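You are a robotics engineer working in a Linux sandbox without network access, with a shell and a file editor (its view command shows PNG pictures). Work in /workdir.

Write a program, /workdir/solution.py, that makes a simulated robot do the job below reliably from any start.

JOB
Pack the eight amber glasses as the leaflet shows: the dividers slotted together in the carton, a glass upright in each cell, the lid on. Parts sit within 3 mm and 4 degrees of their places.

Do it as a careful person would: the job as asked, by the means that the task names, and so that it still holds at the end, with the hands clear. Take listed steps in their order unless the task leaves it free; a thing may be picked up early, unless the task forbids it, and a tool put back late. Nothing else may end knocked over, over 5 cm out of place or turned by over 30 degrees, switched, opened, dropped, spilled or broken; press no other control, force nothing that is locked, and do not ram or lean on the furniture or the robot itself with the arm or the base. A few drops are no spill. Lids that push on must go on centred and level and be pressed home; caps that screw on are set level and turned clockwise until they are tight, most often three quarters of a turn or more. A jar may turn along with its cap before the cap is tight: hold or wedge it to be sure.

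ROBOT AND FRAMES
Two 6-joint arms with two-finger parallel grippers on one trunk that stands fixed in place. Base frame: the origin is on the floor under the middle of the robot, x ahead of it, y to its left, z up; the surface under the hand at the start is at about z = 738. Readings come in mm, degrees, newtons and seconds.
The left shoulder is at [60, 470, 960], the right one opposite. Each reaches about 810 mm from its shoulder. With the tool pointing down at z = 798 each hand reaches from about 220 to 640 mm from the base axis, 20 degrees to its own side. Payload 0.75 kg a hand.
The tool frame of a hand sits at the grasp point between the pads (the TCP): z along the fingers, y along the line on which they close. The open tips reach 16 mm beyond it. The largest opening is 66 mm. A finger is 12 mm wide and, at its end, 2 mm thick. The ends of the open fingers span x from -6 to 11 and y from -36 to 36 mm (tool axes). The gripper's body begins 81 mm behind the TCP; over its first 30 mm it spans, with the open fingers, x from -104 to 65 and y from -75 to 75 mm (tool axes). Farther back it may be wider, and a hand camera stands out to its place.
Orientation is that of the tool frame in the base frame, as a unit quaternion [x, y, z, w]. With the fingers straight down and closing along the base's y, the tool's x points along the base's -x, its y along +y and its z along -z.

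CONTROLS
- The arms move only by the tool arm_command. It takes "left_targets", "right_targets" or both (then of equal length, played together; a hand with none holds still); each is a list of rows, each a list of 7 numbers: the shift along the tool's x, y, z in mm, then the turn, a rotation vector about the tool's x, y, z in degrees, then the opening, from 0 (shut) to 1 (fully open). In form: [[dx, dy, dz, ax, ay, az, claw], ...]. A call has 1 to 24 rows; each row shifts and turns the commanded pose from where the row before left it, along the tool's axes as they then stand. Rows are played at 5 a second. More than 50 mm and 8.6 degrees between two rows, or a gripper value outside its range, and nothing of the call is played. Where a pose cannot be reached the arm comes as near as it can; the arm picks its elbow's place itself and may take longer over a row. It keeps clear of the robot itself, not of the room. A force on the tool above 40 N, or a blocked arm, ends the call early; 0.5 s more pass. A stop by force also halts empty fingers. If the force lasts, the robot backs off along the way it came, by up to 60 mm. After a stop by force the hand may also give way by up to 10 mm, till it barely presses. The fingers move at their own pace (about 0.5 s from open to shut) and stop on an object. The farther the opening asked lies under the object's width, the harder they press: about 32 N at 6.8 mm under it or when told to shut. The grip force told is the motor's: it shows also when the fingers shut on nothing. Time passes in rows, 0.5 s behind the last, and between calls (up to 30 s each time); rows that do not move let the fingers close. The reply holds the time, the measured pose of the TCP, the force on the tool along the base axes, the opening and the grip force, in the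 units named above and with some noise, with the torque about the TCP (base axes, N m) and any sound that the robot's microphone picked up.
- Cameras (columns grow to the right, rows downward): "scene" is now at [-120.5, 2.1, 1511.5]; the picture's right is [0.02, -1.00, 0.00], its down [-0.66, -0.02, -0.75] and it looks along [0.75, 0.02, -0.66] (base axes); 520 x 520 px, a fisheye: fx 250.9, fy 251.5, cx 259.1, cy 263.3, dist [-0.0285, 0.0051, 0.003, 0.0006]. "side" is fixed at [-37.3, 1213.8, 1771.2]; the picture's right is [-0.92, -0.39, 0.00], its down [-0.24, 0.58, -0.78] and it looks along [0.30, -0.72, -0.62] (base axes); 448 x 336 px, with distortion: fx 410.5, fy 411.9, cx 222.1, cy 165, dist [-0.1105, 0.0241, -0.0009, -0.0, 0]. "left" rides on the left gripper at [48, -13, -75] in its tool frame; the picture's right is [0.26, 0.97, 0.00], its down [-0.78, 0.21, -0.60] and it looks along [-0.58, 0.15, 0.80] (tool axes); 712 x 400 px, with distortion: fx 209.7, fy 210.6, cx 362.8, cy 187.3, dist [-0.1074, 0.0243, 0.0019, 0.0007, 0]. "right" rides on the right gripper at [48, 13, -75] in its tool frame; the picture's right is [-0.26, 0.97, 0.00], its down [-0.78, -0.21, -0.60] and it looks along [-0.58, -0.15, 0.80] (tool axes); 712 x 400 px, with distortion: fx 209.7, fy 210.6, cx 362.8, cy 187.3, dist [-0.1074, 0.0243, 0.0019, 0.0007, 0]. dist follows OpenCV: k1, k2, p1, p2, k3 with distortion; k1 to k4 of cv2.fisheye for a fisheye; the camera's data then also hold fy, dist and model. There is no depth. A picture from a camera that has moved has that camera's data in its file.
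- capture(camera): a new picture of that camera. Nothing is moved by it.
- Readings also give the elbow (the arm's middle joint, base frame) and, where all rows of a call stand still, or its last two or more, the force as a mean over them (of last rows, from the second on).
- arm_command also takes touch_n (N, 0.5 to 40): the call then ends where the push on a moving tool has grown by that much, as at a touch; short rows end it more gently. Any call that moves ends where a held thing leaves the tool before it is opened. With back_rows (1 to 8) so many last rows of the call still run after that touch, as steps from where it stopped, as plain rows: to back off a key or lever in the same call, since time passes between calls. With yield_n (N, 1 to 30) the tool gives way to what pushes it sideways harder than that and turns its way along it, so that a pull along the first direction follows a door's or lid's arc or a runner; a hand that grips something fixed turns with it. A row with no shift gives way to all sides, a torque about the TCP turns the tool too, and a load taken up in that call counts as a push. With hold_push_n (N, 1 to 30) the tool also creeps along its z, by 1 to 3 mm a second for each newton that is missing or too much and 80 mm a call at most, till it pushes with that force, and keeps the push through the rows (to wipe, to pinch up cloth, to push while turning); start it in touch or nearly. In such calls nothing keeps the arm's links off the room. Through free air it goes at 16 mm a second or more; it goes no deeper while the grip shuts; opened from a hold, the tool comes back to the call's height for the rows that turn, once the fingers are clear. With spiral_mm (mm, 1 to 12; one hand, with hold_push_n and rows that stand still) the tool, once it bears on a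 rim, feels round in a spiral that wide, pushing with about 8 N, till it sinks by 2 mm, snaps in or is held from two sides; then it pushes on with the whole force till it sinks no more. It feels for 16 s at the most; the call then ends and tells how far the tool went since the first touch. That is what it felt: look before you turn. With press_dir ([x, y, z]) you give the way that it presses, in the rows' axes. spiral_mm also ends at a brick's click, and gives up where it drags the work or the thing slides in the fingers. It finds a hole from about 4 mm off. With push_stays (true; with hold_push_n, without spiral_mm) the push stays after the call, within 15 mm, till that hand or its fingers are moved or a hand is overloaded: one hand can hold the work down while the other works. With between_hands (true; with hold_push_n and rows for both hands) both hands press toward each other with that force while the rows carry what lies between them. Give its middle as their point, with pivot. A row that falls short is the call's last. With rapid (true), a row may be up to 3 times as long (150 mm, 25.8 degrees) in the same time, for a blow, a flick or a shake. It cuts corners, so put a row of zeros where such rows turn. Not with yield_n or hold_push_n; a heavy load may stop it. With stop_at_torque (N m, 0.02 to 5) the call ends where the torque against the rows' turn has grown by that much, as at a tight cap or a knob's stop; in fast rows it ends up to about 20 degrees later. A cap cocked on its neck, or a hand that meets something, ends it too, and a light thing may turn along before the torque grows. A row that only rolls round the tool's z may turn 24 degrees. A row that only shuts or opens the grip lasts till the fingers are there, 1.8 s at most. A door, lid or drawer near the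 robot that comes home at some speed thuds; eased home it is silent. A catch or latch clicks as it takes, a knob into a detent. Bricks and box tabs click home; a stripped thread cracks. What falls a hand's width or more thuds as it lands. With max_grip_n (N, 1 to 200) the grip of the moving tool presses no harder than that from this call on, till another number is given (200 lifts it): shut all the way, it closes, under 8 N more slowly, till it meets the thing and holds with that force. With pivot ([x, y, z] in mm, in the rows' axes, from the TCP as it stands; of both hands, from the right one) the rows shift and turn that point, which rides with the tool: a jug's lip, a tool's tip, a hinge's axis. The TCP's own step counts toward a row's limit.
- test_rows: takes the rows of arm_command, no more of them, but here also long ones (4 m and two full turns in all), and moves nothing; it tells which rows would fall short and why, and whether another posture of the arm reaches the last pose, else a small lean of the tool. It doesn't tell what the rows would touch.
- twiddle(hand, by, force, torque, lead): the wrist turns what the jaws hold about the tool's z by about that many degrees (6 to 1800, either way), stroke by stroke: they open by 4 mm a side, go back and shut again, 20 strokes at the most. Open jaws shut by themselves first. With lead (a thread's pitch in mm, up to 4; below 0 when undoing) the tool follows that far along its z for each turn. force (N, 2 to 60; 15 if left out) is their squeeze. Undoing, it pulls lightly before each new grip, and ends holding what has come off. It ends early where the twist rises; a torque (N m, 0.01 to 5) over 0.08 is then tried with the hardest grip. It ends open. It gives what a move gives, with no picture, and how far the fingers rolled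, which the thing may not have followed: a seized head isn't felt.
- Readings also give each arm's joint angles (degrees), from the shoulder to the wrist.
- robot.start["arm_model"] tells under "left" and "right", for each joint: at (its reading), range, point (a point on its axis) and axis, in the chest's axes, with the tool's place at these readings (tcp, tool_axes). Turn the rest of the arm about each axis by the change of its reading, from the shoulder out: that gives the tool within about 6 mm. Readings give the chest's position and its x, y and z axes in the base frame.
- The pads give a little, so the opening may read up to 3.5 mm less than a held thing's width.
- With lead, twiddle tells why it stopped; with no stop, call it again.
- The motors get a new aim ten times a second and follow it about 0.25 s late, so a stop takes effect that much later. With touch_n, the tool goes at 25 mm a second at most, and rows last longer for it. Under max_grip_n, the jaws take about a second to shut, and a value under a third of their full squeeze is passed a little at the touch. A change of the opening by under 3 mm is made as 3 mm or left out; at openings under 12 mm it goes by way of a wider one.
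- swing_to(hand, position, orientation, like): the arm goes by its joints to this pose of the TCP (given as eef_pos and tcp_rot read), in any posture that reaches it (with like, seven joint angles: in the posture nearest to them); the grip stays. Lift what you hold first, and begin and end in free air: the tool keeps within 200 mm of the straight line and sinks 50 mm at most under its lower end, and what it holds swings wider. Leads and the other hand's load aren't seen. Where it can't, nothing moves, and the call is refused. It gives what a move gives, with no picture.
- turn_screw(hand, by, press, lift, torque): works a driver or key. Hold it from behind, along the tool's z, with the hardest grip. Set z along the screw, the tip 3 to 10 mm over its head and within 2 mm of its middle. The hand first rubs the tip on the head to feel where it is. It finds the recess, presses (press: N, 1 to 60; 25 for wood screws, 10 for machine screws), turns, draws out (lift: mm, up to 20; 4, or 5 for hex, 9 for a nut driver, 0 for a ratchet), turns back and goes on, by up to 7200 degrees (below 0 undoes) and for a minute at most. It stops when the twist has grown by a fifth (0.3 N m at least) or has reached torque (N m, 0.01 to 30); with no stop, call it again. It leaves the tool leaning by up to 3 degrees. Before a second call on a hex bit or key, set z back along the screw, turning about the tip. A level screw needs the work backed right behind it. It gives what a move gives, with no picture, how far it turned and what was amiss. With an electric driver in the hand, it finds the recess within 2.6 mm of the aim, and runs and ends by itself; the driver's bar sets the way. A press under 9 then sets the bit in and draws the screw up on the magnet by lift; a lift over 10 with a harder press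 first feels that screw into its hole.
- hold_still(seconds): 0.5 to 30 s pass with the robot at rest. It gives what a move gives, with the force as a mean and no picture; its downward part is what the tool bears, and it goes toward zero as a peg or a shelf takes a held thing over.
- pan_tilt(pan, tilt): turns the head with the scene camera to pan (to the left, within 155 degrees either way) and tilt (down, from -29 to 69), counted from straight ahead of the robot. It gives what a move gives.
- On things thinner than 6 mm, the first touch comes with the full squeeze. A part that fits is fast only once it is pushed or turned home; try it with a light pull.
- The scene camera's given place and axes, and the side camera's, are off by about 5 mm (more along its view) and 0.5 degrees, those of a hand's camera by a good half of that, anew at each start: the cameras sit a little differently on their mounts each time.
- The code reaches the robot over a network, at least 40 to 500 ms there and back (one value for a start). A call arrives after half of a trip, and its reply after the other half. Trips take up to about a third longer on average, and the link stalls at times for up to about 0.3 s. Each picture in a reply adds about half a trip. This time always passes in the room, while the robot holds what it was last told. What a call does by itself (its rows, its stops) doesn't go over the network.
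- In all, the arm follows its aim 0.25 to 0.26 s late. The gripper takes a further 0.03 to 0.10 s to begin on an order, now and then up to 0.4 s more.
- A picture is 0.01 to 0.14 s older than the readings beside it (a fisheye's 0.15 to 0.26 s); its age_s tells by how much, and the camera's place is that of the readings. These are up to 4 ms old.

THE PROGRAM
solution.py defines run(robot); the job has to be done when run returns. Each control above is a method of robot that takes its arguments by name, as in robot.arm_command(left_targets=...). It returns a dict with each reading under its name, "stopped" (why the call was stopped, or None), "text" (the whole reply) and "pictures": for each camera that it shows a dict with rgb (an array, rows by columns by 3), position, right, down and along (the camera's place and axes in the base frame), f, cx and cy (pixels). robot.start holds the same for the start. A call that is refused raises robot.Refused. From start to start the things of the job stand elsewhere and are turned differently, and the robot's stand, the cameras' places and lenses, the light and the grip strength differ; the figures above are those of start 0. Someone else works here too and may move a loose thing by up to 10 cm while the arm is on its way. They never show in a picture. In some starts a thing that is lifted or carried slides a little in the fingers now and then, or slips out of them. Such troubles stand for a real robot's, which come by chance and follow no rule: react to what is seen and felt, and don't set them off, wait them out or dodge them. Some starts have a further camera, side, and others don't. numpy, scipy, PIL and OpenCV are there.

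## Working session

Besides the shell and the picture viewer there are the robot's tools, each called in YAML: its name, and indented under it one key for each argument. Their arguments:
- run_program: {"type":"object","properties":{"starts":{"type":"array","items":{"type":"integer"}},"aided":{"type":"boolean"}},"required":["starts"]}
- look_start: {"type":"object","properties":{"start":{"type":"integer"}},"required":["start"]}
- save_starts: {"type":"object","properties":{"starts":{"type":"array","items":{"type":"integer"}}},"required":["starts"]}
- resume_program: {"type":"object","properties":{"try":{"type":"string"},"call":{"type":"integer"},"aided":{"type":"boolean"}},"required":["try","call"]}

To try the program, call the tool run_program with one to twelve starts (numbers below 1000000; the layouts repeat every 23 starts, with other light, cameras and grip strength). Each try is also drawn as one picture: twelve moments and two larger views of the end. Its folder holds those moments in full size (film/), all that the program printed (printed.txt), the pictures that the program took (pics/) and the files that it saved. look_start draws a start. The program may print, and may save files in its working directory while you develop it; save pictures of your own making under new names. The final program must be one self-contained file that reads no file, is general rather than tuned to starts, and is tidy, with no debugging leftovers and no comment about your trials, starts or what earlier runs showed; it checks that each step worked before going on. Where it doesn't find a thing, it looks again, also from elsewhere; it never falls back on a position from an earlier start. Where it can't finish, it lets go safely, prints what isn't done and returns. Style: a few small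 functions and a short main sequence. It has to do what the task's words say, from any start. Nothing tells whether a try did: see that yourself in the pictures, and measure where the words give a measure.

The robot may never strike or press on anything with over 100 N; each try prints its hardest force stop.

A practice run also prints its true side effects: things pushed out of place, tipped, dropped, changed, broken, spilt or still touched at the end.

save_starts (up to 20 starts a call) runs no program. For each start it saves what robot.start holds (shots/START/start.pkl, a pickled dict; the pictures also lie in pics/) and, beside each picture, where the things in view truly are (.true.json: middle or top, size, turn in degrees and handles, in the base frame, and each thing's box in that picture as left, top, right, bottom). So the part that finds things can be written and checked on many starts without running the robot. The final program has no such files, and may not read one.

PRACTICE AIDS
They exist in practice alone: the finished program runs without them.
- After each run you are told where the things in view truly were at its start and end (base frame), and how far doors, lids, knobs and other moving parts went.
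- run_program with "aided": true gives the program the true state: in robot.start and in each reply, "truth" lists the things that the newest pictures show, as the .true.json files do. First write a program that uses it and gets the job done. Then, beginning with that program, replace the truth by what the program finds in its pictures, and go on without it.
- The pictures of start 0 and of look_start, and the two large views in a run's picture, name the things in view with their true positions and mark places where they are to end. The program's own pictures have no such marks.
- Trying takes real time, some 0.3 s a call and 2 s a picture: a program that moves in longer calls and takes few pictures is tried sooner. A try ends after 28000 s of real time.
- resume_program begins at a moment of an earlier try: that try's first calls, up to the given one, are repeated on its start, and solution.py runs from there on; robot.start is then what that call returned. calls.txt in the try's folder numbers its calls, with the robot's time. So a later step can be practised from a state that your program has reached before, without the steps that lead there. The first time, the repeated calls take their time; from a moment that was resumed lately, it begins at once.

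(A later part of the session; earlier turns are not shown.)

```bash
cd /workdir && cat src/d_view.py src/e_arm.py
```

```text
# ---------------------------------------------------------------- pictures

TABLE_HEIGHT = 740.0
TABLE_X, TABLE_Y = (225, 860), (-740, 560)      # the part of the table that is searched


def warmth(rgb):
    """High on card and amber glass, about zero on the table."""
    return (rgb[..., 0] - rgb[..., 2]) / (rgb.sum(-1) + 20)


def ramp(value, low, high):
    return np.clip((value - low) / (high - low), 0, 1)


def agreement(tone, other, colour, other_colour):
    """How well the colours beside an edge suit the surfaces that should be there."""
    tone, other = tone[:, None], other[:, None]
    warm = (tone != BACK) & (tone != ROBOT)
    warmer = ramp(warmth(colour) - warmth(other_colour), 0.0, 0.05)
    brighter = colour.sum(-1) > other_colour.sum(-1)
    fit = np.where(warm, ramp(warmth(colour), 0.03, np.where(tone == AMBER, 0.08, 0.12)), 1.0)
    fit *= np.where(warm & (other == BACK), warmer * (1 - 0.6 * ramp(warmth(other_colour), 0.1, 0.2)), 1.0)
    fit *= np.where((tone == TOP) & (other == WALL) & ~brighter, 0.35, 1.0)
    return fit * ~((tone == ROBOT) & brighter)


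def climb(A, offsets, weights, share, start, widths, tries):
    """The most likely pose, in units of its spread, given the edges found beside each model point."""
    Z = start + np.random.default_rng(0).normal(size=(tries, 6)) * (np.arange(tries) > 0)[:, None]
    outer = (A[:, :, None] * A[:, None, :]).reshape(-1, 36)
    for width in widths:
        for _ in range(3):
            miss = offsets - ((Z - start) @ A.T)[..., None]
            hit = weights * np.exp(-0.5 * (miss / width) ** 2)
            miss = np.take_along_axis(miss, hit.argmax(2)[..., None], 2)[..., 0]
            hit = hit.max(2)
            W = share * hit / (hit + 0.15) / width ** 2
            H = (W @ outer).reshape(-1, 6, 6) + np.eye(6)
            Z = Z + np.linalg.solve(H, ((W * miss) @ A - Z)[..., None])[..., 0]
        best = np.argsort(0.5 * (Z ** 2).sum(1) - hit @ share)[:max(1, len(Z) // 3)]
        Z = Z[best]
    return Z[0], hit[best[0]], H[best[0]] - np.eye(6)


def camera_pose(picture):
    axes = np.array([picture["right"], picture["down"], picture["along"]]).T
    return pose(picture["position"], rot(rotvec(axes)))


class Camera(Frame):
    """A camera on its mount. Its colours are balanced so that the table is grey."""

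    def __init__(self, belief, parent, picture, sigma):
        mount = inv(parent.pose()) @ camera_pose(picture) if parent else camera_pose(picture)
        super().__init__(belief, parent, mount, sigma)
        self.gains = np.ones(3)
        view = View(picture, self)
        table = apply(inv(self.pose()), grid(range(*TABLE_X, 10), range(*TABLE_Y, 10), TABLE_HEIGHT))
        colours = view.image.reshape(-1, 3)[view.lookup(table[view.covers(table)])]
        colours = colours[colours.sum(1) > 0.6 * np.percentile(view.image.sum(2), 85)]
        if len(colours) > 30:
            grey = colours[np.argsort(warmth(colours))[len(colours) // 6:len(colours) // 2]].mean(0)
            self.gains = grey.mean() / grey


class View:
    """One picture, and the matching of known shapes in it."""

    def __init__(self, picture, camera):
        self.lens, self.camera, self.belief = picture, camera, camera.belief
        self.image = (picture["rgb"] * camera.gains).astype(np.float32)

    def project(self, points):
        lens, k = self.lens, self.lens["dist"]
        depth = np.maximum(points[..., 2], 1e-3)
        x, y = points[..., 0] / depth, points[..., 1] / depth
        r2 = x * x + y * y + 1e-12
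        if lens["model"] == "fisheye":
            angle = np.arctan(np.sqrt(r2))
            scale = angle * np.polyval([*k[::-1], 1], angle ** 2) / np.sqrt(r2)
            u, v = x * scale, y * scale
        else:
            scale = np.polyval([k[4], k[1], k[0], 1], r2)
            u = x * scale + 2 * k[2] * x * y + k[3] * (r2 + 2 * x * x)
            v = y * scale + 2 * k[3] * x * y + k[2] * (r2 + 2 * y * y)
        return np.stack([lens["f"] * u + lens["cx"], lens["fy"] * v + lens["cy"]], -1)

    def covers(self, points):
        pixels = self.project(points)
        return (points[..., 2] > norm(points[..., :2], axis=-1) / 2.0) & np.all(
            (pixels > 4) & (pixels < np.array(self.image.shape[1::-1]) - 5), axis=-1)

    def lookup(self, points):
        """The number of the pixel that shows each point, or 0."""
        return (self.project(points).clip(0, 1e4).round() @ [1, self.image.shape[1]] * self.covers(points)).astype(int)

    def colours(self, pixels):
        return cv2.remap(self.image, pixels.astype(np.float32), None, cv2.INTER_LINEAR,
                         borderMode=cv2.BORDER_REPLICATE)

    def scene(self):
        return {frame: frame.seen_from(self.camera) for frame in self.belief.frames if frame.shape and frame.known()}

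    def cast(self, scene, rays):
        """How far along each ray the first known surface lies, and its tone."""
        up = self.camera.pose()[2, :3]
        depth, tones = np.full(len(rays), np.inf), np.full(len(rays), BACK)
        units = rays / norm(rays, axis=1)[:, None]
        for frame, T in scene.items():
            middle = apply(T, frame.shape.middle)
            near = np.flatnonzero(middle @ middle - (units @ middle) ** 2 < frame.shape.radius ** 2)
            for t, normals, tone in frame.shape.cast(inv(T)[:3, 3], rays[near] @ T[:3, :3]) if len(near) else ():
                first = t < depth[near]
                depth[near[first]] = t[first]
                tones[near[first]] = np.where((tone == WALL) & (normals[first] @ (up @ T[:3, :3]) > 0.5), TOP, tone)
        return depth, tones

    def outline(self, scene, thing, spacing):
        """Visible edge points: pixel, normal, its derivative by the pose, length, tones on both sides."""
        T = scene[thing]
        local, directions = thing.shape.edges(inv(T)[:3, 3])
        points = apply(T, local)
        pixels = self.project(points)
        slope = np.stack([self.project(points + 0.1 * axis) - pixels for axis in np.eye(3)], 2) / 0.1
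        tangents = np.einsum("nij,nj->ni", slope, directions @ T[:3, :3].T)
        lengths = norm(tangents, axis=1) + 1e-9
        normals = tangents[:, ::-1] * [1, -1] / lengths[:, None]
        lengths = lengths * thing.shape.step * self.covers(points)
        keep = np.diff(np.cumsum(lengths) // spacing, prepend=0) > 0
        local, points, pixels, slope, normals = (a[keep] for a in (local, points, pixels, slope, normals))
        aside = np.einsum("nij,nj->ni", np.linalg.pinv(slope), normals)
        depth, tones = self.cast(scene, np.vstack([points + aside * px for px in (0, -1.2, 1.2, -5, 5)]))
        tones = tones.reshape(5, -1)
        seen = depth[:len(points)] > 1
        if ROBOT not in thing.shape.tones:
            seen &= np.all(tones != ROBOT, axis=0)
        push = np.einsum("ni,nij->nj", normals, slope) @ T[:3, :3]
        return [a[seen] for a in (pixels, normals, np.c_[push, np.cross(local, push)],
                                  np.maximum(lengths[keep], spacing), tones[1], tones[2])]

    def crossings(self, pixels, normals, before, after, reach):
        """The clearest edges within reach along each normal: their offsets and weights."""
        steps = np.arange(-reach - 4, reach + 4.1, 0.5)
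        line = pixels[:, None] + steps[:, None] * normals[:, None]
        colours = np.mean([self.colours(line + i * normals[:, None, ::-1] * [-1, 1]) for i in range(-2, 3)], 0)
        change = 2 * norm(gaussian_filter1d(colours, 1.4, axis=1, order=1), axis=2)
        low, high = np.roll(colours, 3, 1), np.roll(colours, -3, 1)
        left, right = np.roll(change, 1, 1), np.roll(change, -1, 1)
        weights = ((change > left) & (change >= right) & (np.abs(steps) <= reach)) * change ** 2 / (change ** 2 + 30)
        weights *= agreement(before, after, low, high) * agreement(after, before, high, low)
        offsets = steps + 0.25 * (left - right) / np.minimum(left + right - 2 * change, -1e-6)
        best = np.argsort(-weights, 1)[:, :3 + reach // 8]
        return np.take_along_axis(offsets, best, 1), np.take_along_axis(weights, best, 1)

    def match(self, thing, slack=0.0):
        """Fits a thing's edges. Gives the share of them that was found, its pose and the information."""
        expected, G = self.belief.relation(self.camera, thing)
        L = np.linalg.cholesky(G @ self.belief.P @ G.T + np.diag(spread(0.15, 0.05) ** 2 + slack ** 2))
        scene, z = self.scene(), np.zeros(6)
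        for stage, spacing in enumerate((5, 3, 3)):
            scene[thing] = expected @ twist(L @ z)
            pixels, normals, J, lengths, before, after = self.outline(scene, thing, spacing)
            if len(pixels) < 6:
                return 0.0, expected, np.zeros((6, 6))
            doubt = np.percentile(norm(J @ L, axis=1), 80)
            reach = int(np.clip(doubt * (3, 0.6, 0)[stage] + 4, 4, 60))
            widths = np.geomspace(max(1.3, reach / 5), max(0.9, reach / 20), 4 - stage)
            share = lengths / 3 * np.where(before == after, 0.3, 1.0)
            offsets, weights = self.crossings(pixels, normals, before, after, reach)
            z, hit, H = climb(J @ L, offsets, weights, share, z, widths, 1 if stage == 2 else 2 * reach)
        shift = J[:, :3] / norm(J[:, :3], axis=1)[:, None]
        mean, ballast = hit @ share / share.sum(), 0.04 * share.sum() * np.eye(3)
        support = eigh((shift.T * share * hit) @ shift + mean * ballast, (shift.T * share) @ shift + ballast)[0][0]
        H = H + 1e-3 * np.eye(6)
        measured = expected @ twist(L @ (z + np.linalg.solve(H + 0.5 * np.eye(6), z)))
        noise = L @ np.linalg.inv(H) @ L.T * (1 + share.sum() / 60) + np.diag(spread(0.1, 0.03) ** 2)
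        self.trace = pixels, hit  #DEV
        return support, measured, np.linalg.inv(noise)

    def find(self, thing, slack=None):
        """Updates the belief from a thing's edges, if they are there. It may have shifted by about slack."""
        support, *fit = self.match(thing)
        if slack is not None and support < 0.65:
            wider, *other = self.match(thing, slack)
            if wider > max(support + 0.15, 0.4):
                log("shifted", name(thing), round(support, 2), round(wider, 2), six(inv(thing.seen_from(self.camera)) @ other[0]))  #DEV
                thing.loosen(slack)
                support, fit = wider, other
        if support > 0.28:
            self.belief.fuse(self.camera, thing, *fit)
        self.support = support  #DEV
        return support > 0.28

    def bare(self, points):
        """The share of these points of the base frame at which plain table shows."""
        points = apply(inv(self.camera.pose()), points)
        points = points[self.covers(points) & (self.cast(self.scene(), points)[1] != ROBOT)]
        colours = self.image.reshape(-1, 3)[self.lookup(points)]
        colours = colours[colours.sum(1) > 0.5 * np.percentile(self.image.sum(2), 85)]
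        return np.sum(warmth(colours) < 0.05) / (len(colours) + 10)

    def guesses(self, shape, rests):
        """Poses of a shape that cover warm pixels which no known thing explains, the best first."""
        warm = ramp(warmth(cv2.GaussianBlur(self.image, (0, 0), 0.7)), 0.04, 0.16)
        fresh = warm.copy()
        for frame, T in self.scene().items():
            points = apply(T, frame.shape.points)
            if ROBOT not in frame.shape.tones and self.covers(points).any():
                pixels = self.project(points[self.covers(points)]).round().astype(np.int32)
                cv2.fillConvexPoly(fresh, cv2.convexHull(pixels), 0)
        likely = cv2.dilate(fresh, np.ones((5, 5))).ravel() > 0.3
        warm, fresh, eye = warm.ravel(), fresh.ravel(), inv(self.camera.pose())
        warm[0] = fresh[0] = likely[0] = 0
        step, found = 2 + shape.radius / 25, []
        shifts = grid(np.arange(*TABLE_X, step), np.arange(*TABLE_Y, step))
        for rest in rests:
            inner, outer = (apply(rest, shape.samples(outward)) for outward in (-3, 8))
            near = shifts[likely[self.lookup(apply(eye, shifts + inner.mean(0)))]][:, None]
            near = near[fresh[self.lookup(apply(eye, near + inner[::13]))].mean(1) > 0.3]
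            inner, outer = (self.lookup(apply(eye, near + points)) for points in (inner, outer))
            scores = (warm[inner] + 0.5 * fresh[inner] - 0.7 * warm[outer]).mean(1)
            found += [(scores[i], pose(near[i, 0]) @ rest) for i in np.argsort(-scores)[:1000 // len(rests)]]
        return sorted(found, key=lambda guess: -guess[0])
# ---------------------------------------------------------------- arms

UPPER_ARM, FOREARM, HAND = np.array([59.55, 0, 300.0]), 300.0, 199.8
FULL_OPENING, CARRYING_HEIGHT = 66.0, 185.0
PAD = np.array([3.4, 0, 15.0])                               # the middle of the fingertips, in the tool's axes
LOWEST = np.array([-100, -38, 28, -150, 16, -165]) * DEG     # the joints' working range
HIGHEST = np.array([100, 66, 161, 150, 118, 165]) * DEG


class Trouble(Exception):
    """A step did not go as planned."""


def forward(q):
    """Poses of the upper arm, the forearm and the tool, from the shoulder."""
    upper = rot_z(q[0]) @ rot_y(q[1])
    fore = upper @ rot_y(q[2])
    tool = fore @ rot_z(q[3]) @ rot_y(q[4]) @ rot_z(q[5])
    elbow = upper @ UPPER_ARM
    return pose(R=upper), pose(elbow, fore), pose(elbow + FOREARM * fore[:, 2] + HAND * tool[:, 2], tool)


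def backward(T):
    """Joint angles for a tool pose; the elbow comes out straight where it is too far."""
    wrist = T[:3, 3] - HAND * T[:3, 2]
    upper, crook = norm(UPPER_ARM), np.arctan2(UPPER_ARM[0], UPPER_ARM[2])
    bend = np.arccos(np.clip((wrist @ wrist - upper ** 2 - FOREARM ** 2) / (2 * upper * FOREARM), -1, 1))
    shoulder = (np.arctan2(norm(wrist[:2]), wrist[2]) - crook
                - np.arctan2(FOREARM * np.sin(bend), upper + FOREARM * np.cos(bend)))
    M = (rot_z(bearing(wrist)) @ rot_y(shoulder + bend + crook)).T @ T[:3, :3]
    return np.array([bearing(wrist), shoulder, bend + crook,
                     bearing(M[:, 2]), lean(M), np.arctan2(M[2, 1], -M[2, 0])])


def grasp(point, degrees):
    """The tool with its fingertips at a point, slanted from straight down toward +x."""
    return pose(point, rot_y(-degrees * DEG) @ DOWN) @ pose(-PAD)


class Joints(Frame):
    """The tool on its shoulder. Its corrections are the joints' offsets and their sag."""

    def __init__(self, belief, shoulder):
        super().__init__(belief, shoulder, None, np.array([0.8, 1.2, 1.2, 2.5, 2.5, 2.5, 0.5, 0.5, 0.5]) * DEG)
        self.read = np.zeros(6)

    def error(self, q):
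        x = self.belief.x[self.index]
        upper, fore, hand = np.sin([q[1] + 0.2, q[1] + q[2], q[1] + q[2] + q[4] * np.cos(q[3])])
        return x[:6] + [0, x[6] * (upper + 0.6 * fore), x[7] * fore, 0, x[8] * hand, 0]

    def local(self):
        return forward(self.read + self.error(self.read))[2]


class Friction:
    """How far each joint's command has to lead it: a bias, and a dead band on the side it moves to."""

    def __init__(self):
        self.terms = np.array([[0, -0.3, -0.2, 0, 0, 0], [0.15, 0.85, 0.4, 0.15, 0.2, 0.2]]).T * DEG
        self.P = np.array([np.diag([0.3, s]) ** 2 for s in (0.04, 0.15, 0.1, 0.04, 0.05, 0.05)]) * DEG ** 2
        self.way = np.zeros(6)

    def lead(self, step):
        self.way = np.where(np.abs(step) > 0.03 * DEG, np.sign(step), self.way)
        self.P[:, 0, 0] += 0.02 * DEG * np.abs(step).max()
        return self.terms[:, 0] + self.terms[:, 1] * self.way

    def learn(self, shortfall):
        self.P += np.diag([0.08, 0.01]) ** 2 * DEG ** 2
        h = np.c_[np.ones(6), self.way]
        Ph = np.einsum("nij,nj->ni", self.P, h)
        gain = Ph / ((Ph * h).sum(1) + (0.1 * DEG) ** 2)[:, None]
        self.terms += gain * shortfall[:, None]
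        self.P -= gain[:, :, None] * Ph[:, None, :]


class Arm:
    """One arm with its gripper and camera. Goals are true tool poses in the base frame."""

    def __init__(self, robot, belief, side):
        self.robot, self.side, self.sign = robot, side, 1 if side == "right" else -1
        self.shoulder = np.add(robot.start["chest position"], robot.start["arm_model"][side]["point"][1])
        self.base = Frame(belief, None, pose(self.shoulder), spread(1.0, 0.2))
        self.joints = Joints(belief, self.base)
        flange = Frame(belief, self.joints, pose(), spread(1.5, 0.4))
        self.tool = Frame(belief, flange, pose(), spread(0.4, 0.1), robot_shape(
            box(22, 75, -105, -81), box(25, 25, -215, -105), box(45, 36, -150, -104, -60),
            box(13, 12, -100, -77, 53, 13 * self.sign)))
        self.links = [Frame(belief, self.base, pose(), shape=robot_shape(solid))
                      for solid in (box(55, 35, 0, 325, 30), box(28, 35, -25, 325))]
        self.fingers = [Frame(belief, self.tool, pose(), shape=finger_shape(s)) for s in (1, -1)]
        self.friction, self.opening = Friction(), FULL_OPENING
        self.note(robot.start)
        self.command, self.in_step = self.reading, False
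        self.camera = Camera(belief, self.tool, robot.start["pictures"][side], spread([2.2, 2.2, 4], 0.3))

    def note(self, reply):
        """Takes in the readings, refining the rounded joint angles by the tool's pose."""
        self.reply, self.width = reply, reply[self.side + "_width"]
        self.reading = pose(reply[self.side + "_eef_pos"],
                            Rotation.from_quat(reply[self.side + "_tcp_rot"]).as_matrix())
        q = np.delete(reply[self.side + "_joint angles"], 2) * DEG * [self.sign, 1, 1, self.sign, 1, self.sign]
        tool = forward(q)[2]
        turn = rot(rotvec(self.reading[:3, :3] @ tool[:3, :3].T) / 2)
        self.joints.read = backward(pose(self.reading[:3, 3] - self.shoulder, turn @ tool[:3, :3]))
        for link, T in zip(self.links, forward(q)):
            link.anchor = T
        for finger, s in zip(self.fingers, (1, -1)):
            finger.anchor = pose([0, s * self.width / 2, 0])

    def angles(self, goal):
        q = backward(inv(self.base.pose()) @ goal @ inv(self.tool.parent.local() @ self.tool.local()))
        return q - self.joints.error(q - self.joints.error(q))

    def margin(self, goal):
        """The angle by which the joints stay within their working range at a goal."""
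        q = backward(pose(-self.shoulder) @ goal)
        return np.minimum(q - LOWEST, HIGHEST - q).min()

    def clearance(self, goal, opening, obstacles):
        """The gap between the gripper at a goal and the nearest of some points."""
        points = apply(inv(goal), obstacles)
        points = np.vstack([points[norm(points - [0, 0, -70], axis=1) < 130], [0, 0, 100]])
        return min(self.tool.shape.distance(points).min() - 3,
                   *(finger.shape.distance(points - [0, s * opening / 2, 0]).min()
                     for finger, s in zip(self.fingers, (1, -1))))

    def between(self, a, b, step):
        """Poses on a straight line. The turn about the upright goes the way that the wrist allows."""
        ends = []
        for T in (a, b):
            R, out = T[:3, :3] @ DOWN, bearing(T[:3, 3] - self.shoulder)
            yaw = out + wrap(np.arctan2(R[1, 0] - R[0, 1], R[0, 0] + R[1, 1]) - out)
            ends.append(np.r_[T[:3, 3], yaw, rotvec(rot_z(-yaw) @ R)])
        change = ends[1] - ends[0]
        n = int(max(norm(change[:3]), 6 / DEG * (abs(change[3]) + norm(change[4:]))) / step) + 1
        return [pose(v[:3], rot_z(v[3]) @ rot(v[4:]) @ DOWN) for v in np.linspace(*ends, n + 1)[1:]]

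    def play(self, commands, **options):
        rows = []
        for command in commands:
            for T in self.between(self.command, command, 48):
                step = untwist(inv(self.command) @ T)
                rows.append(np.r_[step[:3], step[3:] / DEG, self.opening / FULL_OPENING].tolist())
                self.command = T
        for first in range(0, len(rows), 24):
            self.note(self.robot.arm_command(**{self.side + "_targets": rows[first:first + 24]}, **options))
            if self.reply["stopped"] or "out of reach" in self.reply["text"]:
                self.command, self.friction, self.in_step = self.reading, Friction(), False
                raise Trouble(f"the {self.side} arm was stopped: {self.reply['stopped'] or 'out of reach'}")

    def move(self, *goals, step=35.0, free=True):
        """Goes through the goals in straight lines; free means that it ends touching nothing."""
        start = self.tool.pose()
        path = [T for a, b in zip((start,) + goals, goals) for T in self.between(a, b, step)]
        commands, last = [], self.joints.read
        for T in path:
            aim = self.angles(T)
            commands.append(pose(self.shoulder) @ forward(aim + self.friction.lead(aim - last))[2])
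            last = aim
        gone = untwist(inv(start) @ goals[-1])
        keep = np.exp(-norm(gone[:3]) / 400 - norm(gone[3:]))
        self.tool.loosen(spread(0.5, 0.12) * np.sqrt(1 - keep ** 2), keep)
        self.play(commands + commands[-1:])
        if free:
            self.friction.learn(aim - self.joints.read)

    def settle(self, goal, point=(0, 0, 0), within=0.6):
        """Corrects until a point that rides with the tool is over its place."""
        for _ in range(6):
            miss = apply(self.tool.pose(), point) - apply(goal, point)
            if norm(miss * [1, 1, 0.4]) < within:
                break
            self.move(goal, step=10)

    def grip(self, opening, **options):
        self.opening = opening
        self.play([self.command] * 2, **options)

    def holds(self, width):
        return abs(self.width - width) < 1 + 0.15 * width

    def restate(self, goal):
        """Names a nearby goal outright, so that the commanded pose is known again after a stop."""
        self.note(self.robot.swing_to(hand=self.side, position=goal[:3, 3].tolist(),
                                      orientation=Rotation.from_matrix(goal[:3, :3]).as_quat().tolist(),
                                      like=list(self.reply[self.side + "_joint angles"])))
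        self.command, self.friction, self.in_step = goal, Friction(), True

    def look(self):
        return View(self.robot.capture(camera=self.side)["pictures"][self.side], self.camera)
```

```bash
cd /workdir && cat src/f_bench.py src/g_plan.py
```

```text
# ---------------------------------------------------------------- the things on the table

ON_ITS_SIDE = pose([0, 0, GLASS_FOOT - 0.5], rot_y(87.7 * DEG))
FACE_DOWN = pose([0, 0, 2], rot([90 * DEG, 0, 0]))
PLATFORM_EDGE = grid([205], range(-700, 700, 10), 840)


def resting_poses(shape):
    if shape is GLASS:
        return [pose()] + [flat(0, 0, yaw * DEG) @ ON_ITS_SIDE for yaw in range(0, 360, 20)]
    rest = FACE_DOWN if shape in (LONG, SHORT) else pose()
    return [flat(0, 0, yaw * DEG) @ rest for yaw in range(0, 180 if shape in (CARTON, LID) else 360, 6)]


def sliding(thing, shift):
    """The spread of a thing that has slid on what bears it, or between the pads that hold it."""
    held = thing.parent.shape is not None and ROBOT in thing.parent.shape.tones
    normal = np.abs(thing.local()[1 if held else 2, :3])
    turn = (normal + 0.3 * held) * min(1.2, (120 if held else 50) / thing.shape.radius)
    return shift * spread(1 - normal * (0.7 if held else 0.98), turn * [1, 1, thing.shape is not GLASS])


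class Bench:
    """The robot, the things of the job, and the ways of looking for them."""

    def __init__(self, robot):
        self.robot, self.belief, self.head, self.doubted = robot, Belief(), None, []
        self.arms = [Arm(robot, self.belief, side) for side in ("right", "left")]
        self.table = Frame(self.belief, None, pose([0, 0, TABLE_HEIGHT]), spread([0, 0, 9], 0))
        self.things = [Frame(self.belief, self.table, pose(), spread(0, 0), shape)
                       for shape in [CARTON, LID, BLOCK, LONG] + 3 * [SHORT] + 8 * [GLASS]]
        self.carton, self.lid, self.rack = self.things[:3]
        self.dividers, self.glasses = self.things[3:7], self.things[7:]
        for thing in self.things:
            thing.lost = True
        for divider, (_, place) in zip(self.dividers, RACKED):
            divider.attach(self.rack, spread([1.5, 0.5, 0.3], [1.5, 0.1, 0.4]), place)

    def get_ready(self):
        """Finds the hand cameras' places from the fingers, clears the view and turns the head to the table."""
        for arm in self.arms:
            view = View(self.robot.start["pictures"][arm.side], arm.camera)
            for finger in arm.fingers[::-arm.sign]:
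                if view.match(finger)[0] > 0.7:
                    view.find(finger)
            self.park(arm)
        self.robot.pan_tilt(pan=0, tilt=50)

    def aloft(self, T, height=CARRYING_HEIGHT):
        return raised(T, max(0, self.table.pose()[2, 3] + height - apply(T, PAD)[2]))

    def travel(self, arm, goal):
        arm.move(self.aloft(arm.tool.pose()), self.aloft(goal), goal)

    def park(self, arm):
        home = pose(arm.shoulder + [220, 20 * arm.sign, 110], DOWN)
        if not arm.in_step or norm((arm.tool.pose() - home)[:3, 3]) > 30:
            self.travel(arm, home)
        if not arm.in_step:
            arm.restate(home)

    def obstacles(self, but):
        return np.vstack([PLATFORM_EDGE] + [apply(thing.pose(), thing.shape.points[::2]) for thing in self.things
                                            if thing.known() and but not in thing.chain()])

    def look(self, arms, *wanted):
        """Measures what is near the hand cameras. The wanted things have to be among it."""
        found, views = set(), [arm.look() for arm in arms]
        for view in views:
            told = []  #DEV
            for thing in self.things:
                if thing.known() and (thing in wanted or norm(thing.seen_from(view.camera)[:3, 3])
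                                      < 150 + 2.5 * thing.shape.radius):
                    was = thing.seen_from(view.camera)  #DEV
                    adrift = thing in wanted and not (thing is self.carton and thing in found)
                    if view.find(thing, sliding(thing, 8) if adrift else None):
                        found.add(thing)
                    told += [f"{name(thing)} {view.support:.2f} {six(inv(was) @ thing.seen_from(view.camera))}" if thing in wanted else f"{name(thing)[0]}{view.support * 100:.0f}"]  #DEV
            log(" see", view.no, *told)  #DEV
        for thing in set(wanted) - found:
            if thing in map(self.load, self.arms):
                thing.loosen(sliding(thing, 6))
            else:
                thing.lost = True
                self.doubted.append((thing.shape, thing.pose()))
        if not found.issuperset(wanted):
            raise Trouble("a part is not where it should be")
        return views

    def locate(self, thing, view):
        """Searches a picture for a thing that stands or lies on the table."""
        members = [thing] + thing.contents()
        shape = group_shape(*[(m.shape, m.seen_from(thing)) for m in members]) if thing is self.rack else thing.shape
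        table, last_seen, tried = self.table.pose(), thing.pose(), []

        def alike(a, b):
            return norm(apply(a, shape.middle) - apply(b, shape.middle)) < 0.6 * shape.radius and (
                thing in (self.carton, self.lid) or norm(untwist(inv(a) @ b)[3:]) < 35 * DEG)

        def assume(T):
            thing.attach(self.table, spread(0.2, 0), inv(table) @ T)
            thing.loosen(sliding(thing, 10))

        for score, T in view.guesses(shape, [table @ rest for rest in resting_poses(thing.shape)]):
            if score < 0.7 or len(tried) == 4:
                break
            if not any(alike(T, other) for _, other in tried):
                assume(T)
                score += np.average([view.match(m)[0] for m in members], weights=[m.shape.radius ** 2 for m in members])
                score -= 0.2 * sum(s is thing.shape and alike(T, other) for s, other in self.doubted)
                tried.append((score - 0.15 * (lean(T) > 1), T))
        score, T = max(tried, key=lambda guess: guess[0], default=(0, None))
        log("locate", name(thing), [round(float(t[0]), 2) for t in tried], six(T) if tried else "")  #DEV
        if score > 1.1:
            assume(T)
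        else:
            thing.attach(self.table, spread(0, 0), inv(table) @ last_seen)
        thing.lost = score < 1.1 or view.camera is self.head and lean(T) > 1
        if not thing.lost:
            for member in members:
                view.find(member)

    def review(self):
        """Looks over the table, and searches for whatever is no longer where it was."""
        picture = self.robot.capture(camera="scene")["pictures"]["scene"]
        self.head = self.head or Camera(self.belief, None, picture, spread([5, 5, 8], 0.5))
        view = View(picture, self.head)
        for thing in self.table.contents():
            if view.bare(apply(thing.pose(), thing.shape.samples(-8))) > (0.6 if thing.shape is GLASS else 0.3):
                log("gone", name(thing), six(thing.pose()))  #DEV
                thing.lost = True
            else:
                view.find(thing)
        for thing in self.things:
            if thing.lost:
                self.locate(thing, view)

    def lookout(self, arm, place, swing):
        """A tool pose from which the hand's camera overlooks a place."""
        aim = flat(*place[:2], bearing(place - arm.shoulder) + swing * DEG, self.table.pose()[2, 3])
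        poses = [aim @ grasp([-back, 0, 230], tilt) for back, tilt in (
            (60, 5), (100, 15), (140, 25), (200, 35), (260, 40), (20, 0), (340, 45))]
        return next((T for T in poses if arm.margin(T) > 0), None)

    def search(self, thing):
        """Looks for a lost thing with the hand cameras: where it was last seen, then all over the table."""
        last_seen = apply(thing.pose(), thing.shape.middle)
        places = sorted(grid([380, 620], [-450, -150, 100, 350]), key=lambda place: norm((place - last_seen)[:2]))
        for place in [last_seen] + places:
            arm, other = sorted(self.arms, key=lambda a: (bool(self.load(a)), norm(a.shoulder - place)))
            T = self.lookout(arm, place, 0)
            if thing.lost and T is not None:
                self.park(other)
                self.travel(arm, T)
                self.locate(thing, *self.look([arm]))

    def load(self, arm):
        return next((thing for thing in self.things if thing.parent is arm.tool and not thing.lost), None)
# ---------------------------------------------------------------- planning

Handling = namedtuple("Handling", "grips turns width opening release force stops press")
HANDLING = {
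    CARTON: Handling([grasp([x, y, 44], tilt) for x in (-80, -40, 0) for y in (-60.6, 60.6) for tilt in (0, 15, 30)],
                     turns=2, width=3, opening=26, release=26, force=32, stops=(), press=2),
    LONG: Handling([grasp([-28, 0, 38], tilt) for tilt in range(0, 50, 5)],
                   turns=2, width=3, opening=22, release=22, force=32, stops=(62, 47, 4), press=1.5),
    SHORT: Handling([grasp([-17, 0, 38], tilt) for tilt in range(0, 50, 5)],
                    turns=2, width=3, opening=22, release=22, force=32, stops=(62, 47, 18), press=2),
    GLASS: Handling([grasp([0, 0, 65], tilt) for tilt in (0, 10, 20, 28, 36, 44, 50, 56, 62, 68, 74)],
                    turns=24, width=41, opening=66, release=51, force=20, stops=(64, 6), press=1.5),
    LID: Handling([grasp([0, 0, 77], tilt) for tilt in range(0, 50, 5)],
                  turns=2, width=15, opening=50, release=50, force=32, stops=(41, 20), press=8),
}


class Carry(namedtuple("Carry", "cost arm thing grip base seat")):
    """An arm takes a thing by a grip and brings it to a seat on a base."""

    def goal(self, height):
        return raised(self.base.pose() @ self.seat @ inv(self.thing.local()), height)

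    def offset(self):
        return inv(self.seat) @ self.thing.seen_from(self.base)


def slant(grip):
    return np.pi - lean(grip)


def effort(bench, arm, T, opening, obstacles):
    """How awkward a tool pose is; infinite if it is out of reach or touches something."""
    margin = min(arm.margin(T), arm.margin(bench.aloft(T)))
    if margin < 0 or apply(T, arm.tool.shape.vertices)[:, 2].min() < bench.table.pose()[2, 3] + 10:
        return np.inf
    gap, q = arm.clearance(T, opening, obstacles), backward(pose(-arm.shoulder) @ T)
    return 8 / min(gap, 25) + 2 / (2 + margin / DEG) + 0.1 * (q[3] ** 2 + q[5] ** 2) if gap > 1.5 else np.inf


def approaches(bench, thing, T, holds, opening):
    """For each arm and grip, the best turns of it about the axis of a thing at T, with their effort."""
    obstacles, count = bench.obstacles(thing), HANDLING[thing.shape].turns
    for arm, grip in holds:
        turns = [(effort(bench, arm, T @ flat(0, 0, turn) @ grip, opening, obstacles), turn)
                 for turn in np.arange(count) * 2 * np.pi / count]
        yield [option for option in sorted(turns)[:5] if option[0] < np.inf]


def plan_carries(bench, things, base, seat):
    """The easiest carry to the seat for each of these like things that has one."""
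    how, target = HANDLING[things[0].shape], base.pose() @ seat
    held = [(arm, inv(things[0].local())) for arm in bench.arms if bench.load(arm) is things[0]]
    holds = held or list(itertools.product(bench.arms, how.grips))
    ends = list(approaches(bench, things[0], target, holds, how.release))
    holds, ends = list(itertools.compress(holds, ends)), [turns for turns in ends if turns]
    for thing in things[:1] if held else things:
        starts = [[(0, 0)]] if held else approaches(bench, thing, thing.pose(), holds, how.opening)
        carries = [Carry(a + b + 2 * slant(grip) ** 2, arm, thing, flat(0, 0, first) @ grip, base,
                         seat @ flat(0, 0, second - first))
                   for (arm, grip), start, end in zip(holds, starts, ends)
                   for (a, first), (b, second) in itertools.product(start, end)]
        for carry in sorted(carries, key=lambda c: c.cost):
            way = carry.arm.between(bench.aloft(thing.pose() @ carry.grip),
                                    bench.aloft(base.pose() @ carry.seat @ carry.grip), 80)
            if min(carry.arm.margin(T) for T in way) > -3 * DEG:
                yield carry
                break


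def plan_set_down(bench, thing, keep_free=np.zeros((0, 3))):
    """A carry to a free spot of the table that is easy to reach."""
    taken = np.vstack([bench.obstacles(thing), keep_free])[:, :2]
    room = norm(thing.shape.vertices[:, :2], axis=1).max() + 40
    spots = sorted(grid(range(280, 640, 30), range(-560, 300, 30))[:, :2], key=lambda spot: norm(spot - [350, 170]))
    for spot in spots:
        if norm(taken - spot, axis=1).min() > room and norm(spot - thing.pose()[:2, 3]) > 40:
            for carry in plan_carries(bench, [thing], bench.table, flat(*spot)):
                return carry
    return None


def best_carton_place(bench):
    """Where both arms can work in the carton with the least ado, and the glasses that stand there."""
    right, left = (arm.shoulder[:2] for arm in bench.arms)
    fixed = np.vstack([apply(thing.pose(), thing.shape.points[::6]) for thing in bench.things[1:7]])
    fixed, glasses = fixed * [1, 1, 0], [glass.pose()[:3, 3] * [1, 1, 0] for glass in bench.glasses]

    def gaps(T, points):
        return norm(np.maximum(np.abs(apply(inv(T), points)[:, :2]) - CARTON.vertices.max(0)[:2], 0), axis=1)

    def strain(T):
        return (max(0, norm(T[:2, 3] - right) - 480) / 45) ** 2 + (max(0, norm(T[:2, 3] - left) - 560) / 110) ** 2

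    options = [(strain(bench.carton.local()) - 2, None, [])]
    for x, y, yaw in itertools.product(range(300, 480, 15), range(-180, 60, 15), range(0, 180, 15)):
        T = flat(x, y, yaw * DEG)
        if apply(T, CARTON.vertices)[:, 0].min() > 240 and gaps(T, fixed).min() > 35:
            in_the_way = list(itertools.compress(bench.glasses, gaps(T, glasses) < 48))
            options.append((strain(T) + 0.8 * len(in_the_way), T, in_the_way))
    return min(options, key=lambda option: option[0])[1:]


def watching_pose(bench, arm, carry):
    """Where the free hand's camera sees a part over its seat from the side, clear of the other arm."""
    target, options = carry.base.pose() @ carry.seat, []
    busy = apply(bench.aloft(carry.goal(0)), [[0, 0, -90], [0, 0, -HAND]])
    for swing, tilt in itertools.product((0, -18, 18, -36, 36, -54, 54), (45, 40, 35, 30, 20)):
        T = flat(*target[:2, 3], bearing(target[:3, 3] - arm.shoulder) + swing * DEG) @ grasp([-205, 0, 0], tilt)
        T = bench.aloft(T)
        room = norm(busy - apply(T, [0, 0, -60]), axis=1).min()
        facing = abs(target[:3, 1] @ T[:3, 2]) / np.sin(tilt * DEG) if carry.thing in bench.dividers else 0
        wrist = apply(T, [0, 0, -HAND]) - arm.shoulder
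        if arm.margin(T) > 0 and wrist[1] * arm.sign > -30:
            options.append((min(room, 290) / 50 + min(facing, 0.7) * 2 + tilt / 40 - abs(swing) / 100, T))
    if not options:
        raise Trouble("the other hand cannot watch the carton")
    return max(options, key=lambda option: option[0])[1]
```

```bash
cd /workdir && cat src/h_handle.py src/i_job.py; cat dev.py build.py ed.py t17.py
```

```text
# ---------------------------------------------------------------- handling


def take(bench, carry):
    arm, thing, how = carry.arm, carry.thing, HANDLING[carry.thing.shape]
    arm.opening = FULL_OPENING
    overviews = [bench.aloft(thing.pose() @ carry.grip @ pose([0, 0, -back])) for back in (130, 70, 0)]
    bench.travel(arm, next((T for T in overviews if arm.margin(T) > 0), overviews[-1]))
    thing.loosen(sliding(thing, 1))
    bench.look([arm], thing)
    arm.opening = how.opening
    arm.move(bench.aloft(thing.pose() @ carry.grip, 125), raised(thing.pose() @ carry.grip, 30), step=20)
    bench.look([arm], thing)
    arm.settle(raised(thing.pose() @ carry.grip, 28), within=2.5)
    arm.move(thing.pose() @ carry.grip, step=8)
    arm.settle(thing.pose() @ carry.grip, within=1)
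    log("at", six(inv(carry.grip) @ arm.tool.seen_from(thing)))  #DEV
    arm.grip(0, max_grip_n=how.force)
    log("grip", arm.width)  #DEV
    if not arm.holds(how.width):
        arm.grip(how.opening)
        thing.loosen(sliding(thing, 8))
        raise Trouble("the fingers missed a part")
    disturb(bench, thing.parent)
    thing.attach(arm.tool, spread(1, [1.5, 1.5, thing.shape is not GLASS]))
    arm.move(raised(arm.tool.pose(), 24), step=8, free=False)


def disturb(bench, base):
    """Allows for the slight shifts of a rack or carton, and of the dividers in it, that a touch causes."""
    if base is not bench.table:
        base.loosen(sliding(base, 0.6))
        for divider in set(base.contents()) & set(bench.dividers):
            divider.loosen(spread([0.4, 0.4, 0.05], [0.6, 0.03, 0.2]))


def check_load(bench, carry, eyes):
    if not carry.arm.holds(HANDLING[carry.thing.shape].width):
        raise Trouble("a part slipped from the fingers")
    carry.thing.loosen(sliding(carry.thing, 0.8))
    bench.look(eyes, *[frame for frame in (carry.base, carry.thing) if frame.shape])
    log("offset", six(carry.offset()))  #DEV


def line_up(bench, carry, eyes, height):
    for _ in range(4):
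        carry.arm.settle(carry.goal(height), carry.thing.local()[:3, 3])
        check_load(bench, carry, eyes)
        if norm(carry.offset()[:2, 3]) < 1 and lean(carry.offset()) < 1.5 * DEG:
            break


def feed_in(bench, carry, eyes):
    """Lowers a part into the carton stop by stop; false if it catches on the way."""
    first, *stops = HANDLING[carry.thing.shape].stops
    line_up(bench, carry, eyes, first)
    for height in stops:
        carry.arm.move(carry.goal(height), step=5, free=False)
        disturb(bench, carry.base)
        check_load(bench, carry, eyes)
        if carry.offset()[2, 3] > height + 3 or lean(carry.offset()) > 3 * DEG:
            return False
    if carry.thing.shape in (GLASS, LONG):
        carry.arm.settle(carry.goal(stops[-1] - 1), carry.thing.local()[:3, 3], within=0.8)
    return True


def release(bench, carry):
    arm, thing, how = carry.arm, carry.thing, HANDLING[carry.thing.shape]
    arm.move(carry.goal(-how.press), step=3, free=False)
    log("down", six(carry.offset()))  #DEV
    offset, level = untwist(carry.offset()), np.array([1, 1, 0, 0, 0, 1])
    unsure = carry.base is bench.carton and offset[2] > 2
    thing.attach(carry.base, spread(0.3, 0.2) + unsure * np.abs(offset) * (1 - level), carry.seat @ twist(offset * level))
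    thing.loosen(sliding(thing, 2))
    disturb(bench, carry.base)
    if thing.shape is LONG:
        arm.grip(8)
    arm.grip(how.release)
    arm.move(raised(arm.tool.pose(), 30), step=8)
    arm.opening = FULL_OPENING
    arm.move(bench.aloft(arm.tool.pose(), 140))


def put(bench, carry):
    arm, eyes = carry.arm, [carry.arm]
    bench.travel(arm, bench.aloft(carry.goal(0)))
    if carry.base is bench.carton:
        helper = next(other for other in bench.arms if other is not arm)
        bench.travel(helper, watching_pose(bench, helper, carry))
        eyes = [helper, arm]
    check_load(bench, carry, eyes)
    if carry.base is bench.table:
        arm.move(carry.goal(12), step=15)
        check_load(bench, carry, eyes)
    elif not any(feed_in(bench, carry, eyes) for _ in range(4)):
        raise Trouble("a part keeps catching on its way in")
    release(bench, carry)
    bench.look(eyes, carry.thing)
    log("END", six(carry.offset()), truth(bench, carry))  #DEV


def move_part(bench, carry):
    log("== CARRY", name(carry.thing), carry.arm.side, f"cost {carry.cost:.1f} slant {slant(carry.grip) / DEG:.0f}", carry.thing.pose()[:2, 3], (carry.base.pose() @ carry.seat)[:2, 3])  #DEV
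    for arm in bench.arms:
        if arm is not carry.arm:
            bench.park(arm)
    if not bench.load(carry.arm):
        take(bench, carry)
    put(bench, carry)


def recover(bench):
    """Brings both hands clear after a trouble; what one still holds stays in it."""
    for arm in bench.arms:
        load = bench.load(arm)
        if load and not arm.holds(HANDLING[load.shape].width):
            load.lost = True
        arm.move(bench.aloft(arm.tool.pose()), step=12)
    for arm in bench.arms:
        bench.park(arm)
# ---------------------------------------------------------------- the job

TOLERANCE = 2.2
LONG_SEAT, LID_SEAT = flat(0, 0, z=FLOOR), flat(0, 0, z=27.3)
SHORT_SEATS = [flat(x, 0, 90 * DEG, FLOOR) for x in (0, PITCH, -PITCH)]


def miss(bench, thing, seat):
    """How far a thing is from a seat in the carton, with each degree counted as 0.7 mm."""
    if thing.lost or thing.parent is not bench.carton:
        return np.inf
    offset = inv(seat) @ thing.local()
    turn = 0 if thing.shape is GLASS else abs(wrap(bearing(offset[:, 0]), np.pi))
    return max(norm(apply(offset, thing.shape.middle) - thing.shape.middle), 0.7 * max(lean(offset), turn) / DEG)


def cells(bench):
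    """The glasses' seats, row by row, those farthest from the left arm first."""
    x, y, _ = np.where(apply(inv(bench.carton.pose()), bench.arms[1].shoulder) > 0, PITCH, -PITCH)
    return [flat(x * column, y * row, z=FLOOR) for row in (-0.5, 0.5) for column in (-1.5, -0.5, 0.5, 1.5)]


def survey(bench):
    """Finds all things, and lets each hand's camera measure the carton from two sides."""
    if not all(thing.known() for thing in bench.things):
        raise Trouble("not all parts are in sight")
    for arm in bench.arms:
        for swing, tilt, back in ((-20, 10, 170), (20, 25, 220)):
            place = bench.carton.pose()[:3, 3]
            bench.travel(arm, flat(*place[:2], bearing(place - arm.shoulder) + swing * DEG, place[2])
                         @ grasp([-max(back, norm((place - arm.shoulder)[:2]) - 510), 0, 230], tilt))
            bench.look([arm], bench.carton)
        bench.park(arm)
    return True


def bring_carton(bench):
    """Moves the carton to where both arms reach into it; true if it stands there already."""
    place, in_the_way = best_carton_place(bench)
    if place is None:
        return True
    if in_the_way:
        footprint = apply(place, grid(range(-140, 141, 20), range(-80, 81, 20)))
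        carries = filter(None, (plan_set_down(bench, glass, footprint) for glass in in_the_way))
    else:
        carries = plan_carries(bench, [bench.carton], bench.table, place)
    move_part(bench, first(carries))
    return False


def fill(bench, things, seat):
    """Brings one of the things to a seat in the carton; true if one is seen to sit there already."""
    nearest = min(things, key=lambda thing: miss(bench, thing, seat))
    if miss(bench, nearest, seat) < TOLERANCE:
        return True
    loose = [thing for thing in things if thing.known() and thing.parent is not bench.carton]
    loose = [nearest] if miss(bench, nearest, seat) < 25 else sorted(loose, key=lambda t: t.parent.shape is None or t.parent is bench.rack)
    if not loose:
        raise Trouble("a part is not in sight")
    carries = sorted(plan_carries(bench, loose, bench.carton, seat), key=lambda c: c.cost - 4 * slant(c.grip) ** 2)
    if not carries and nearest.shape is GLASS:
        carries = filter(None, (plan_set_down(bench, glass) for glass in loose))
    move_part(bench, first(carries))
    return miss(bench, min(things, key=lambda thing: miss(bench, thing, seat)), seat) < TOLERANCE


def first(carries):
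    for carry in carries:
        return carry
    raise Trouble("no arm can reach a part or its place")


def see_through(bench, step, *arguments):
    """Repeats a step, with a fresh look each time, until it reports that it is done."""
    for _ in range(7):
        try:
            bench.review()
            for thing in bench.things:
                bench.search(thing)
            if step(bench, *arguments):
                return
        except Trouble as trouble:
            print(f"Trying again: {trouble}.")
            log("TROUBLE", trouble)  #DEV
            recover(bench)
    raise Trouble("too many tries")


def run(robot):
    bench = Bench(robot)
    bench.get_ready()
    see_through(bench, survey)
    see_through(bench, bring_carton)
    see_through(bench, fill, bench.dividers[:1], LONG_SEAT)
    for seat in SHORT_SEATS:
        see_through(bench, fill, bench.dividers[1:], seat)
    for seat in cells(bench):
        see_through(bench, fill, bench.glasses, seat)
    see_through(bench, fill, [bench.lid], LID_SEAT)
    for arm in bench.arms:
        bench.park(arm)
"""Development wrapper: logs calls, saves overlays of every match."""
import re,os,pickle,time,cv2,numpy as np,builtins
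np.set_printoptions(precision=1,suppress=True,linewidth=200)
class S: pass
def log(*a):
    print(f'[{S.n}|{S.pic}]',re.sub(r'\[ ','[',re.sub(r' +',' ',re.sub(r'(?<![0-9])0\.(?=[0-9])','.',' '.join(map(str,a))))).replace('-0. ','0 ').replace('. ',' ').replace(' ]',']'),file=S.f);S.f.flush()
builtins.log=log
class Rec:
    def __init__(s,robot,core,out='.'):
        s.r=robot;s.start=robot.start;s.Refused=robot.Refused;s.calls=[];S.n=0;S.pic=0;S.f=open(out+'/log.txt','w');S.out=out;S.views=[];S.rec=s;S.core=core
        os.makedirs(out+'/dbg',exist_ok=True);s.truth=robot.start.get('truth')
        V=core.View
        if not hasattr(V,'m0'):
            V.m0=V.match;V.i0=V.__init__
            def init(v,*a):
                V.i0(v,*a);v.no=S.pic;v.tr=[];S.views.append(v)
            def match(v,t,*a,**k):
                v.trace=None;r=V.m0(v,t,*a,**k)
                if v.trace is not None: v.tr.append((v.trace,r[0],name(t)))
                return r
            V.__init__=init;V.match=match
            B=core.Bench;B.i0=B.__init__
            def binit(b,*a): B.i0(b,*a);S.bench=b
            B.__init__=binit
        S.snaps=open(out+'/snaps.pkl','wb');S.callf=open(out+'/calls.pkl','wb');pickle.dump(s.start,S.callf)
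    def __getattr__(s,k):
        def f(**kw):
            S.n+=1
            if k!='capture': flush()
            try: r=getattr(s.r,k)(**kw)
            except s.Refused as e:
                pickle.dump((k,kw,str(e)),S.callf);log('REFUSED',k,e);raise
            if k=='capture': S.pic+=1
            if r.get('truth'): s.truth=r['truth']
            q=dict(r);q['pictures']={c:{**p,'rgb':cv2.imencode('.png',p['rgb'])[1]} for c,p in (r.get('pictures') or {}).items()}
            if k=='capture': pickle.dump((S.pic,S.n,kw['camera'],q,snapshot(S.bench)),S.snaps);S.snaps.flush()
            pickle.dump((k,kw,{**q,'pictures':{}}),S.callf);S.callf.flush()
            odd=[l for l in r['text'].split('\n') if not l.startswith(('t:','left_','right_','chest','head','stops so','right joints','left joints'))]
            if odd and k!='capture': log('TEXT',odd,r.get('stopped'))
            return r
        return f
    def close(s):
        flush()
def name(t):
    for n in('CARTON','LID','GLASS','LONG','SHORT','BLOCK'):
        if t.shape is getattr(S.core,n): return n.lower()
    return 'finger'
builtins.name=name
def flush():
    for v in S.views:
        im=cv2.resize(v.lens['rgb'][...,::-1],None,fx=2,fy=2,interpolation=cv2.INTER_CUBIC);hand=im.shape[1]==1424
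        if hand: im=cv2.rotate(im,cv2.ROTATE_180)
        for (px,h),su,nm in v.tr:
            P=(px+.5)*2
            if hand: P=np.array(im.shape[1::-1])-P
            for p,k in zip(P,h): im[int(p[1])-1:int(p[1])+1,int(p[0])-1:int(p[0])+1]=(0,255,0) if k>.25 else (255,0,255)
            cv2.putText(im,f'{su:.2f}'[1:],tuple(P.mean(0).astype(int)),0,.5,(255,255,0),1)
        cv2.imwrite(f'{S.out}/dbg/{v.no:03d}.jpg',im,[cv2.IMWRITE_JPEG_QUALITY,92])
    S.views=[]
def six(T):
    return (S.core.untwist(T)*[1,1,1,57.3,57.3,57.3]).round(1)
builtins.six=six

NAMES=dict(carton='glassware carton',lid='carton lid',long='long divider',short='short divider',glass='amber glass')
def truth(bench,carry):
    c=S.core;T=S.rec.truth or [];C=[t for t in T if t['name']=='glassware carton']
    L=[t for t in T if t['name']==NAMES[name(carry.thing)]]
    if not L or not C: return ''
    B=c.flat(0,0,0,C[0]['centre'][2]-30)
    if carry.base is bench.carton:
        y=c.bearing(bench.carton.pose()[:,0]);B=c.flat(*C[0]['centre'][:2],y+c.wrap(C[0]['yaw']*c.DEG-y,np.pi),C[0]['centre'][2]-30)
    e=[(c.apply(c.inv(B@carry.seat),t['centre'])-carry.thing.shape.middle,t.get('tilt')) for t in L]
    return 'TRUE %s %s'%min(e,key=lambda e:np.linalg.norm(e[0]))
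builtins.truth=truth

def snapshot(b):
    F=b.belief.frames
    return dict(x=b.belief.x.copy(),P=b.belief.P.astype(np.float32),frames=[(f.anchor,F.index(f.parent) if f.parent else None,f.lost) for f in F],
      arms=[(a.joints.read,a.command,a.opening,a.in_step,dict(a.friction.__dict__),a.camera.gains) for a in b.arms],head=b.head and b.head.gains)
def stream(path):
    with open(path,'rb') as f:
        while True:
            try: yield pickle.load(f)
            except EOFError: return
def picture(q,cam): return {**q['pictures'][cam],'rgb':cv2.imdecode(q['pictures'][cam]['rgb'],1)}
def restore(core,start,snap,robot=None):
    no,n,cam,q,s=snap
    class R: pass
    r=R();r.start=start;b=core.Bench(r);b.robot=robot;S.core=core
    if s['head'] is not None:
        b.head=core.Camera(b.belief,None,start['pictures']['scene'],core.spread(1,1));b.head.gains=s['head']
    F=b.belief.frames;b.belief.x=s['x'].copy();b.belief.P=s['P'].astype(float)
    for a in b.arms:
        if 'left_width' in q: a.note(q)
    for f,(a,p,l) in zip(F,s['frames']): f.anchor,f.parent,f.lost=a,(None if p is None else F[p]),l
    for a,t in zip(b.arms,s['arms']): a.joints.read,a.command,a.opening,a.in_step,d,a.camera.gains=t;a.friction.__dict__.update(d)
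    return b,core.View(picture(q,cam),b.head if cam=='scene' else b.arms[cam=='left'].camera) if b.head else None
import glob,sys
src='\n\n'.join(open(f).read() for f in sorted(glob.glob('/workdir/src/*.py')))
open('/workdir/core.py','w').write(src)
if 'final' in sys.argv:
    open('/workdir/solution.py','w').write(''.join(l for l in src.splitlines(True) if '#DEV' not in l))
import glob
def sub(f,a,b):
    f=glob.glob(f'/workdir/src/{f}_*')[0]
    s=open(f).read(); assert s.count(a)==1,(f,a,s.count(a)); open(f,'w').write(s.replace(a,b))
def between(f,a,b,new):
    f=glob.glob(f'/workdir/src/{f}_*')[0]
    s=open(f).read(); assert s.count(a)==1,(f,a); i=s.index(a); j=s.index(b,i+len(a)) if b else len(s); open(f,'w').write(s[:i]+new+s[j:])
import sys,glob,core,dev,pickle,functools
from core import *
@functools.cache
def start(d): return next(dev.stream(d+'/calls.pkl'))
def cases(files='AB'):
    for f in files:
        for d,sn,i,hard in dev.stream(f'/workdir/cases{f}.pkl'):
            b,v=dev.restore(core,start(d),sn);v.tag=f'{d[-3:]}:{sn[0]}';yield b,v,b.things[i],hard
if __name__=='__main__':
    from mont import mont
    ims=[]
    for b,v,t,hard in cases():
        if t.shape is GLASS and norm(t.seen_from(v.camera)[:3,3])<230:
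            p=v.project(apply(t.seen_from(v.camera),t.shape.middle));r=210*56/apply(t.seen_from(v.camera),t.shape.middle)[2]*1.1
            im=cv2.getRectSubPix(v.lens['rgb'],(int(1.4*r),int(2*r)),tuple(p));ims.append(cv2.resize(im[::-1,::-1,::-1],(196,280),interpolation=cv2.INTER_CUBIC))
    print(len(ims));mont(ims[::len(ims)//36][:36],'v/a.png',9,1)
```

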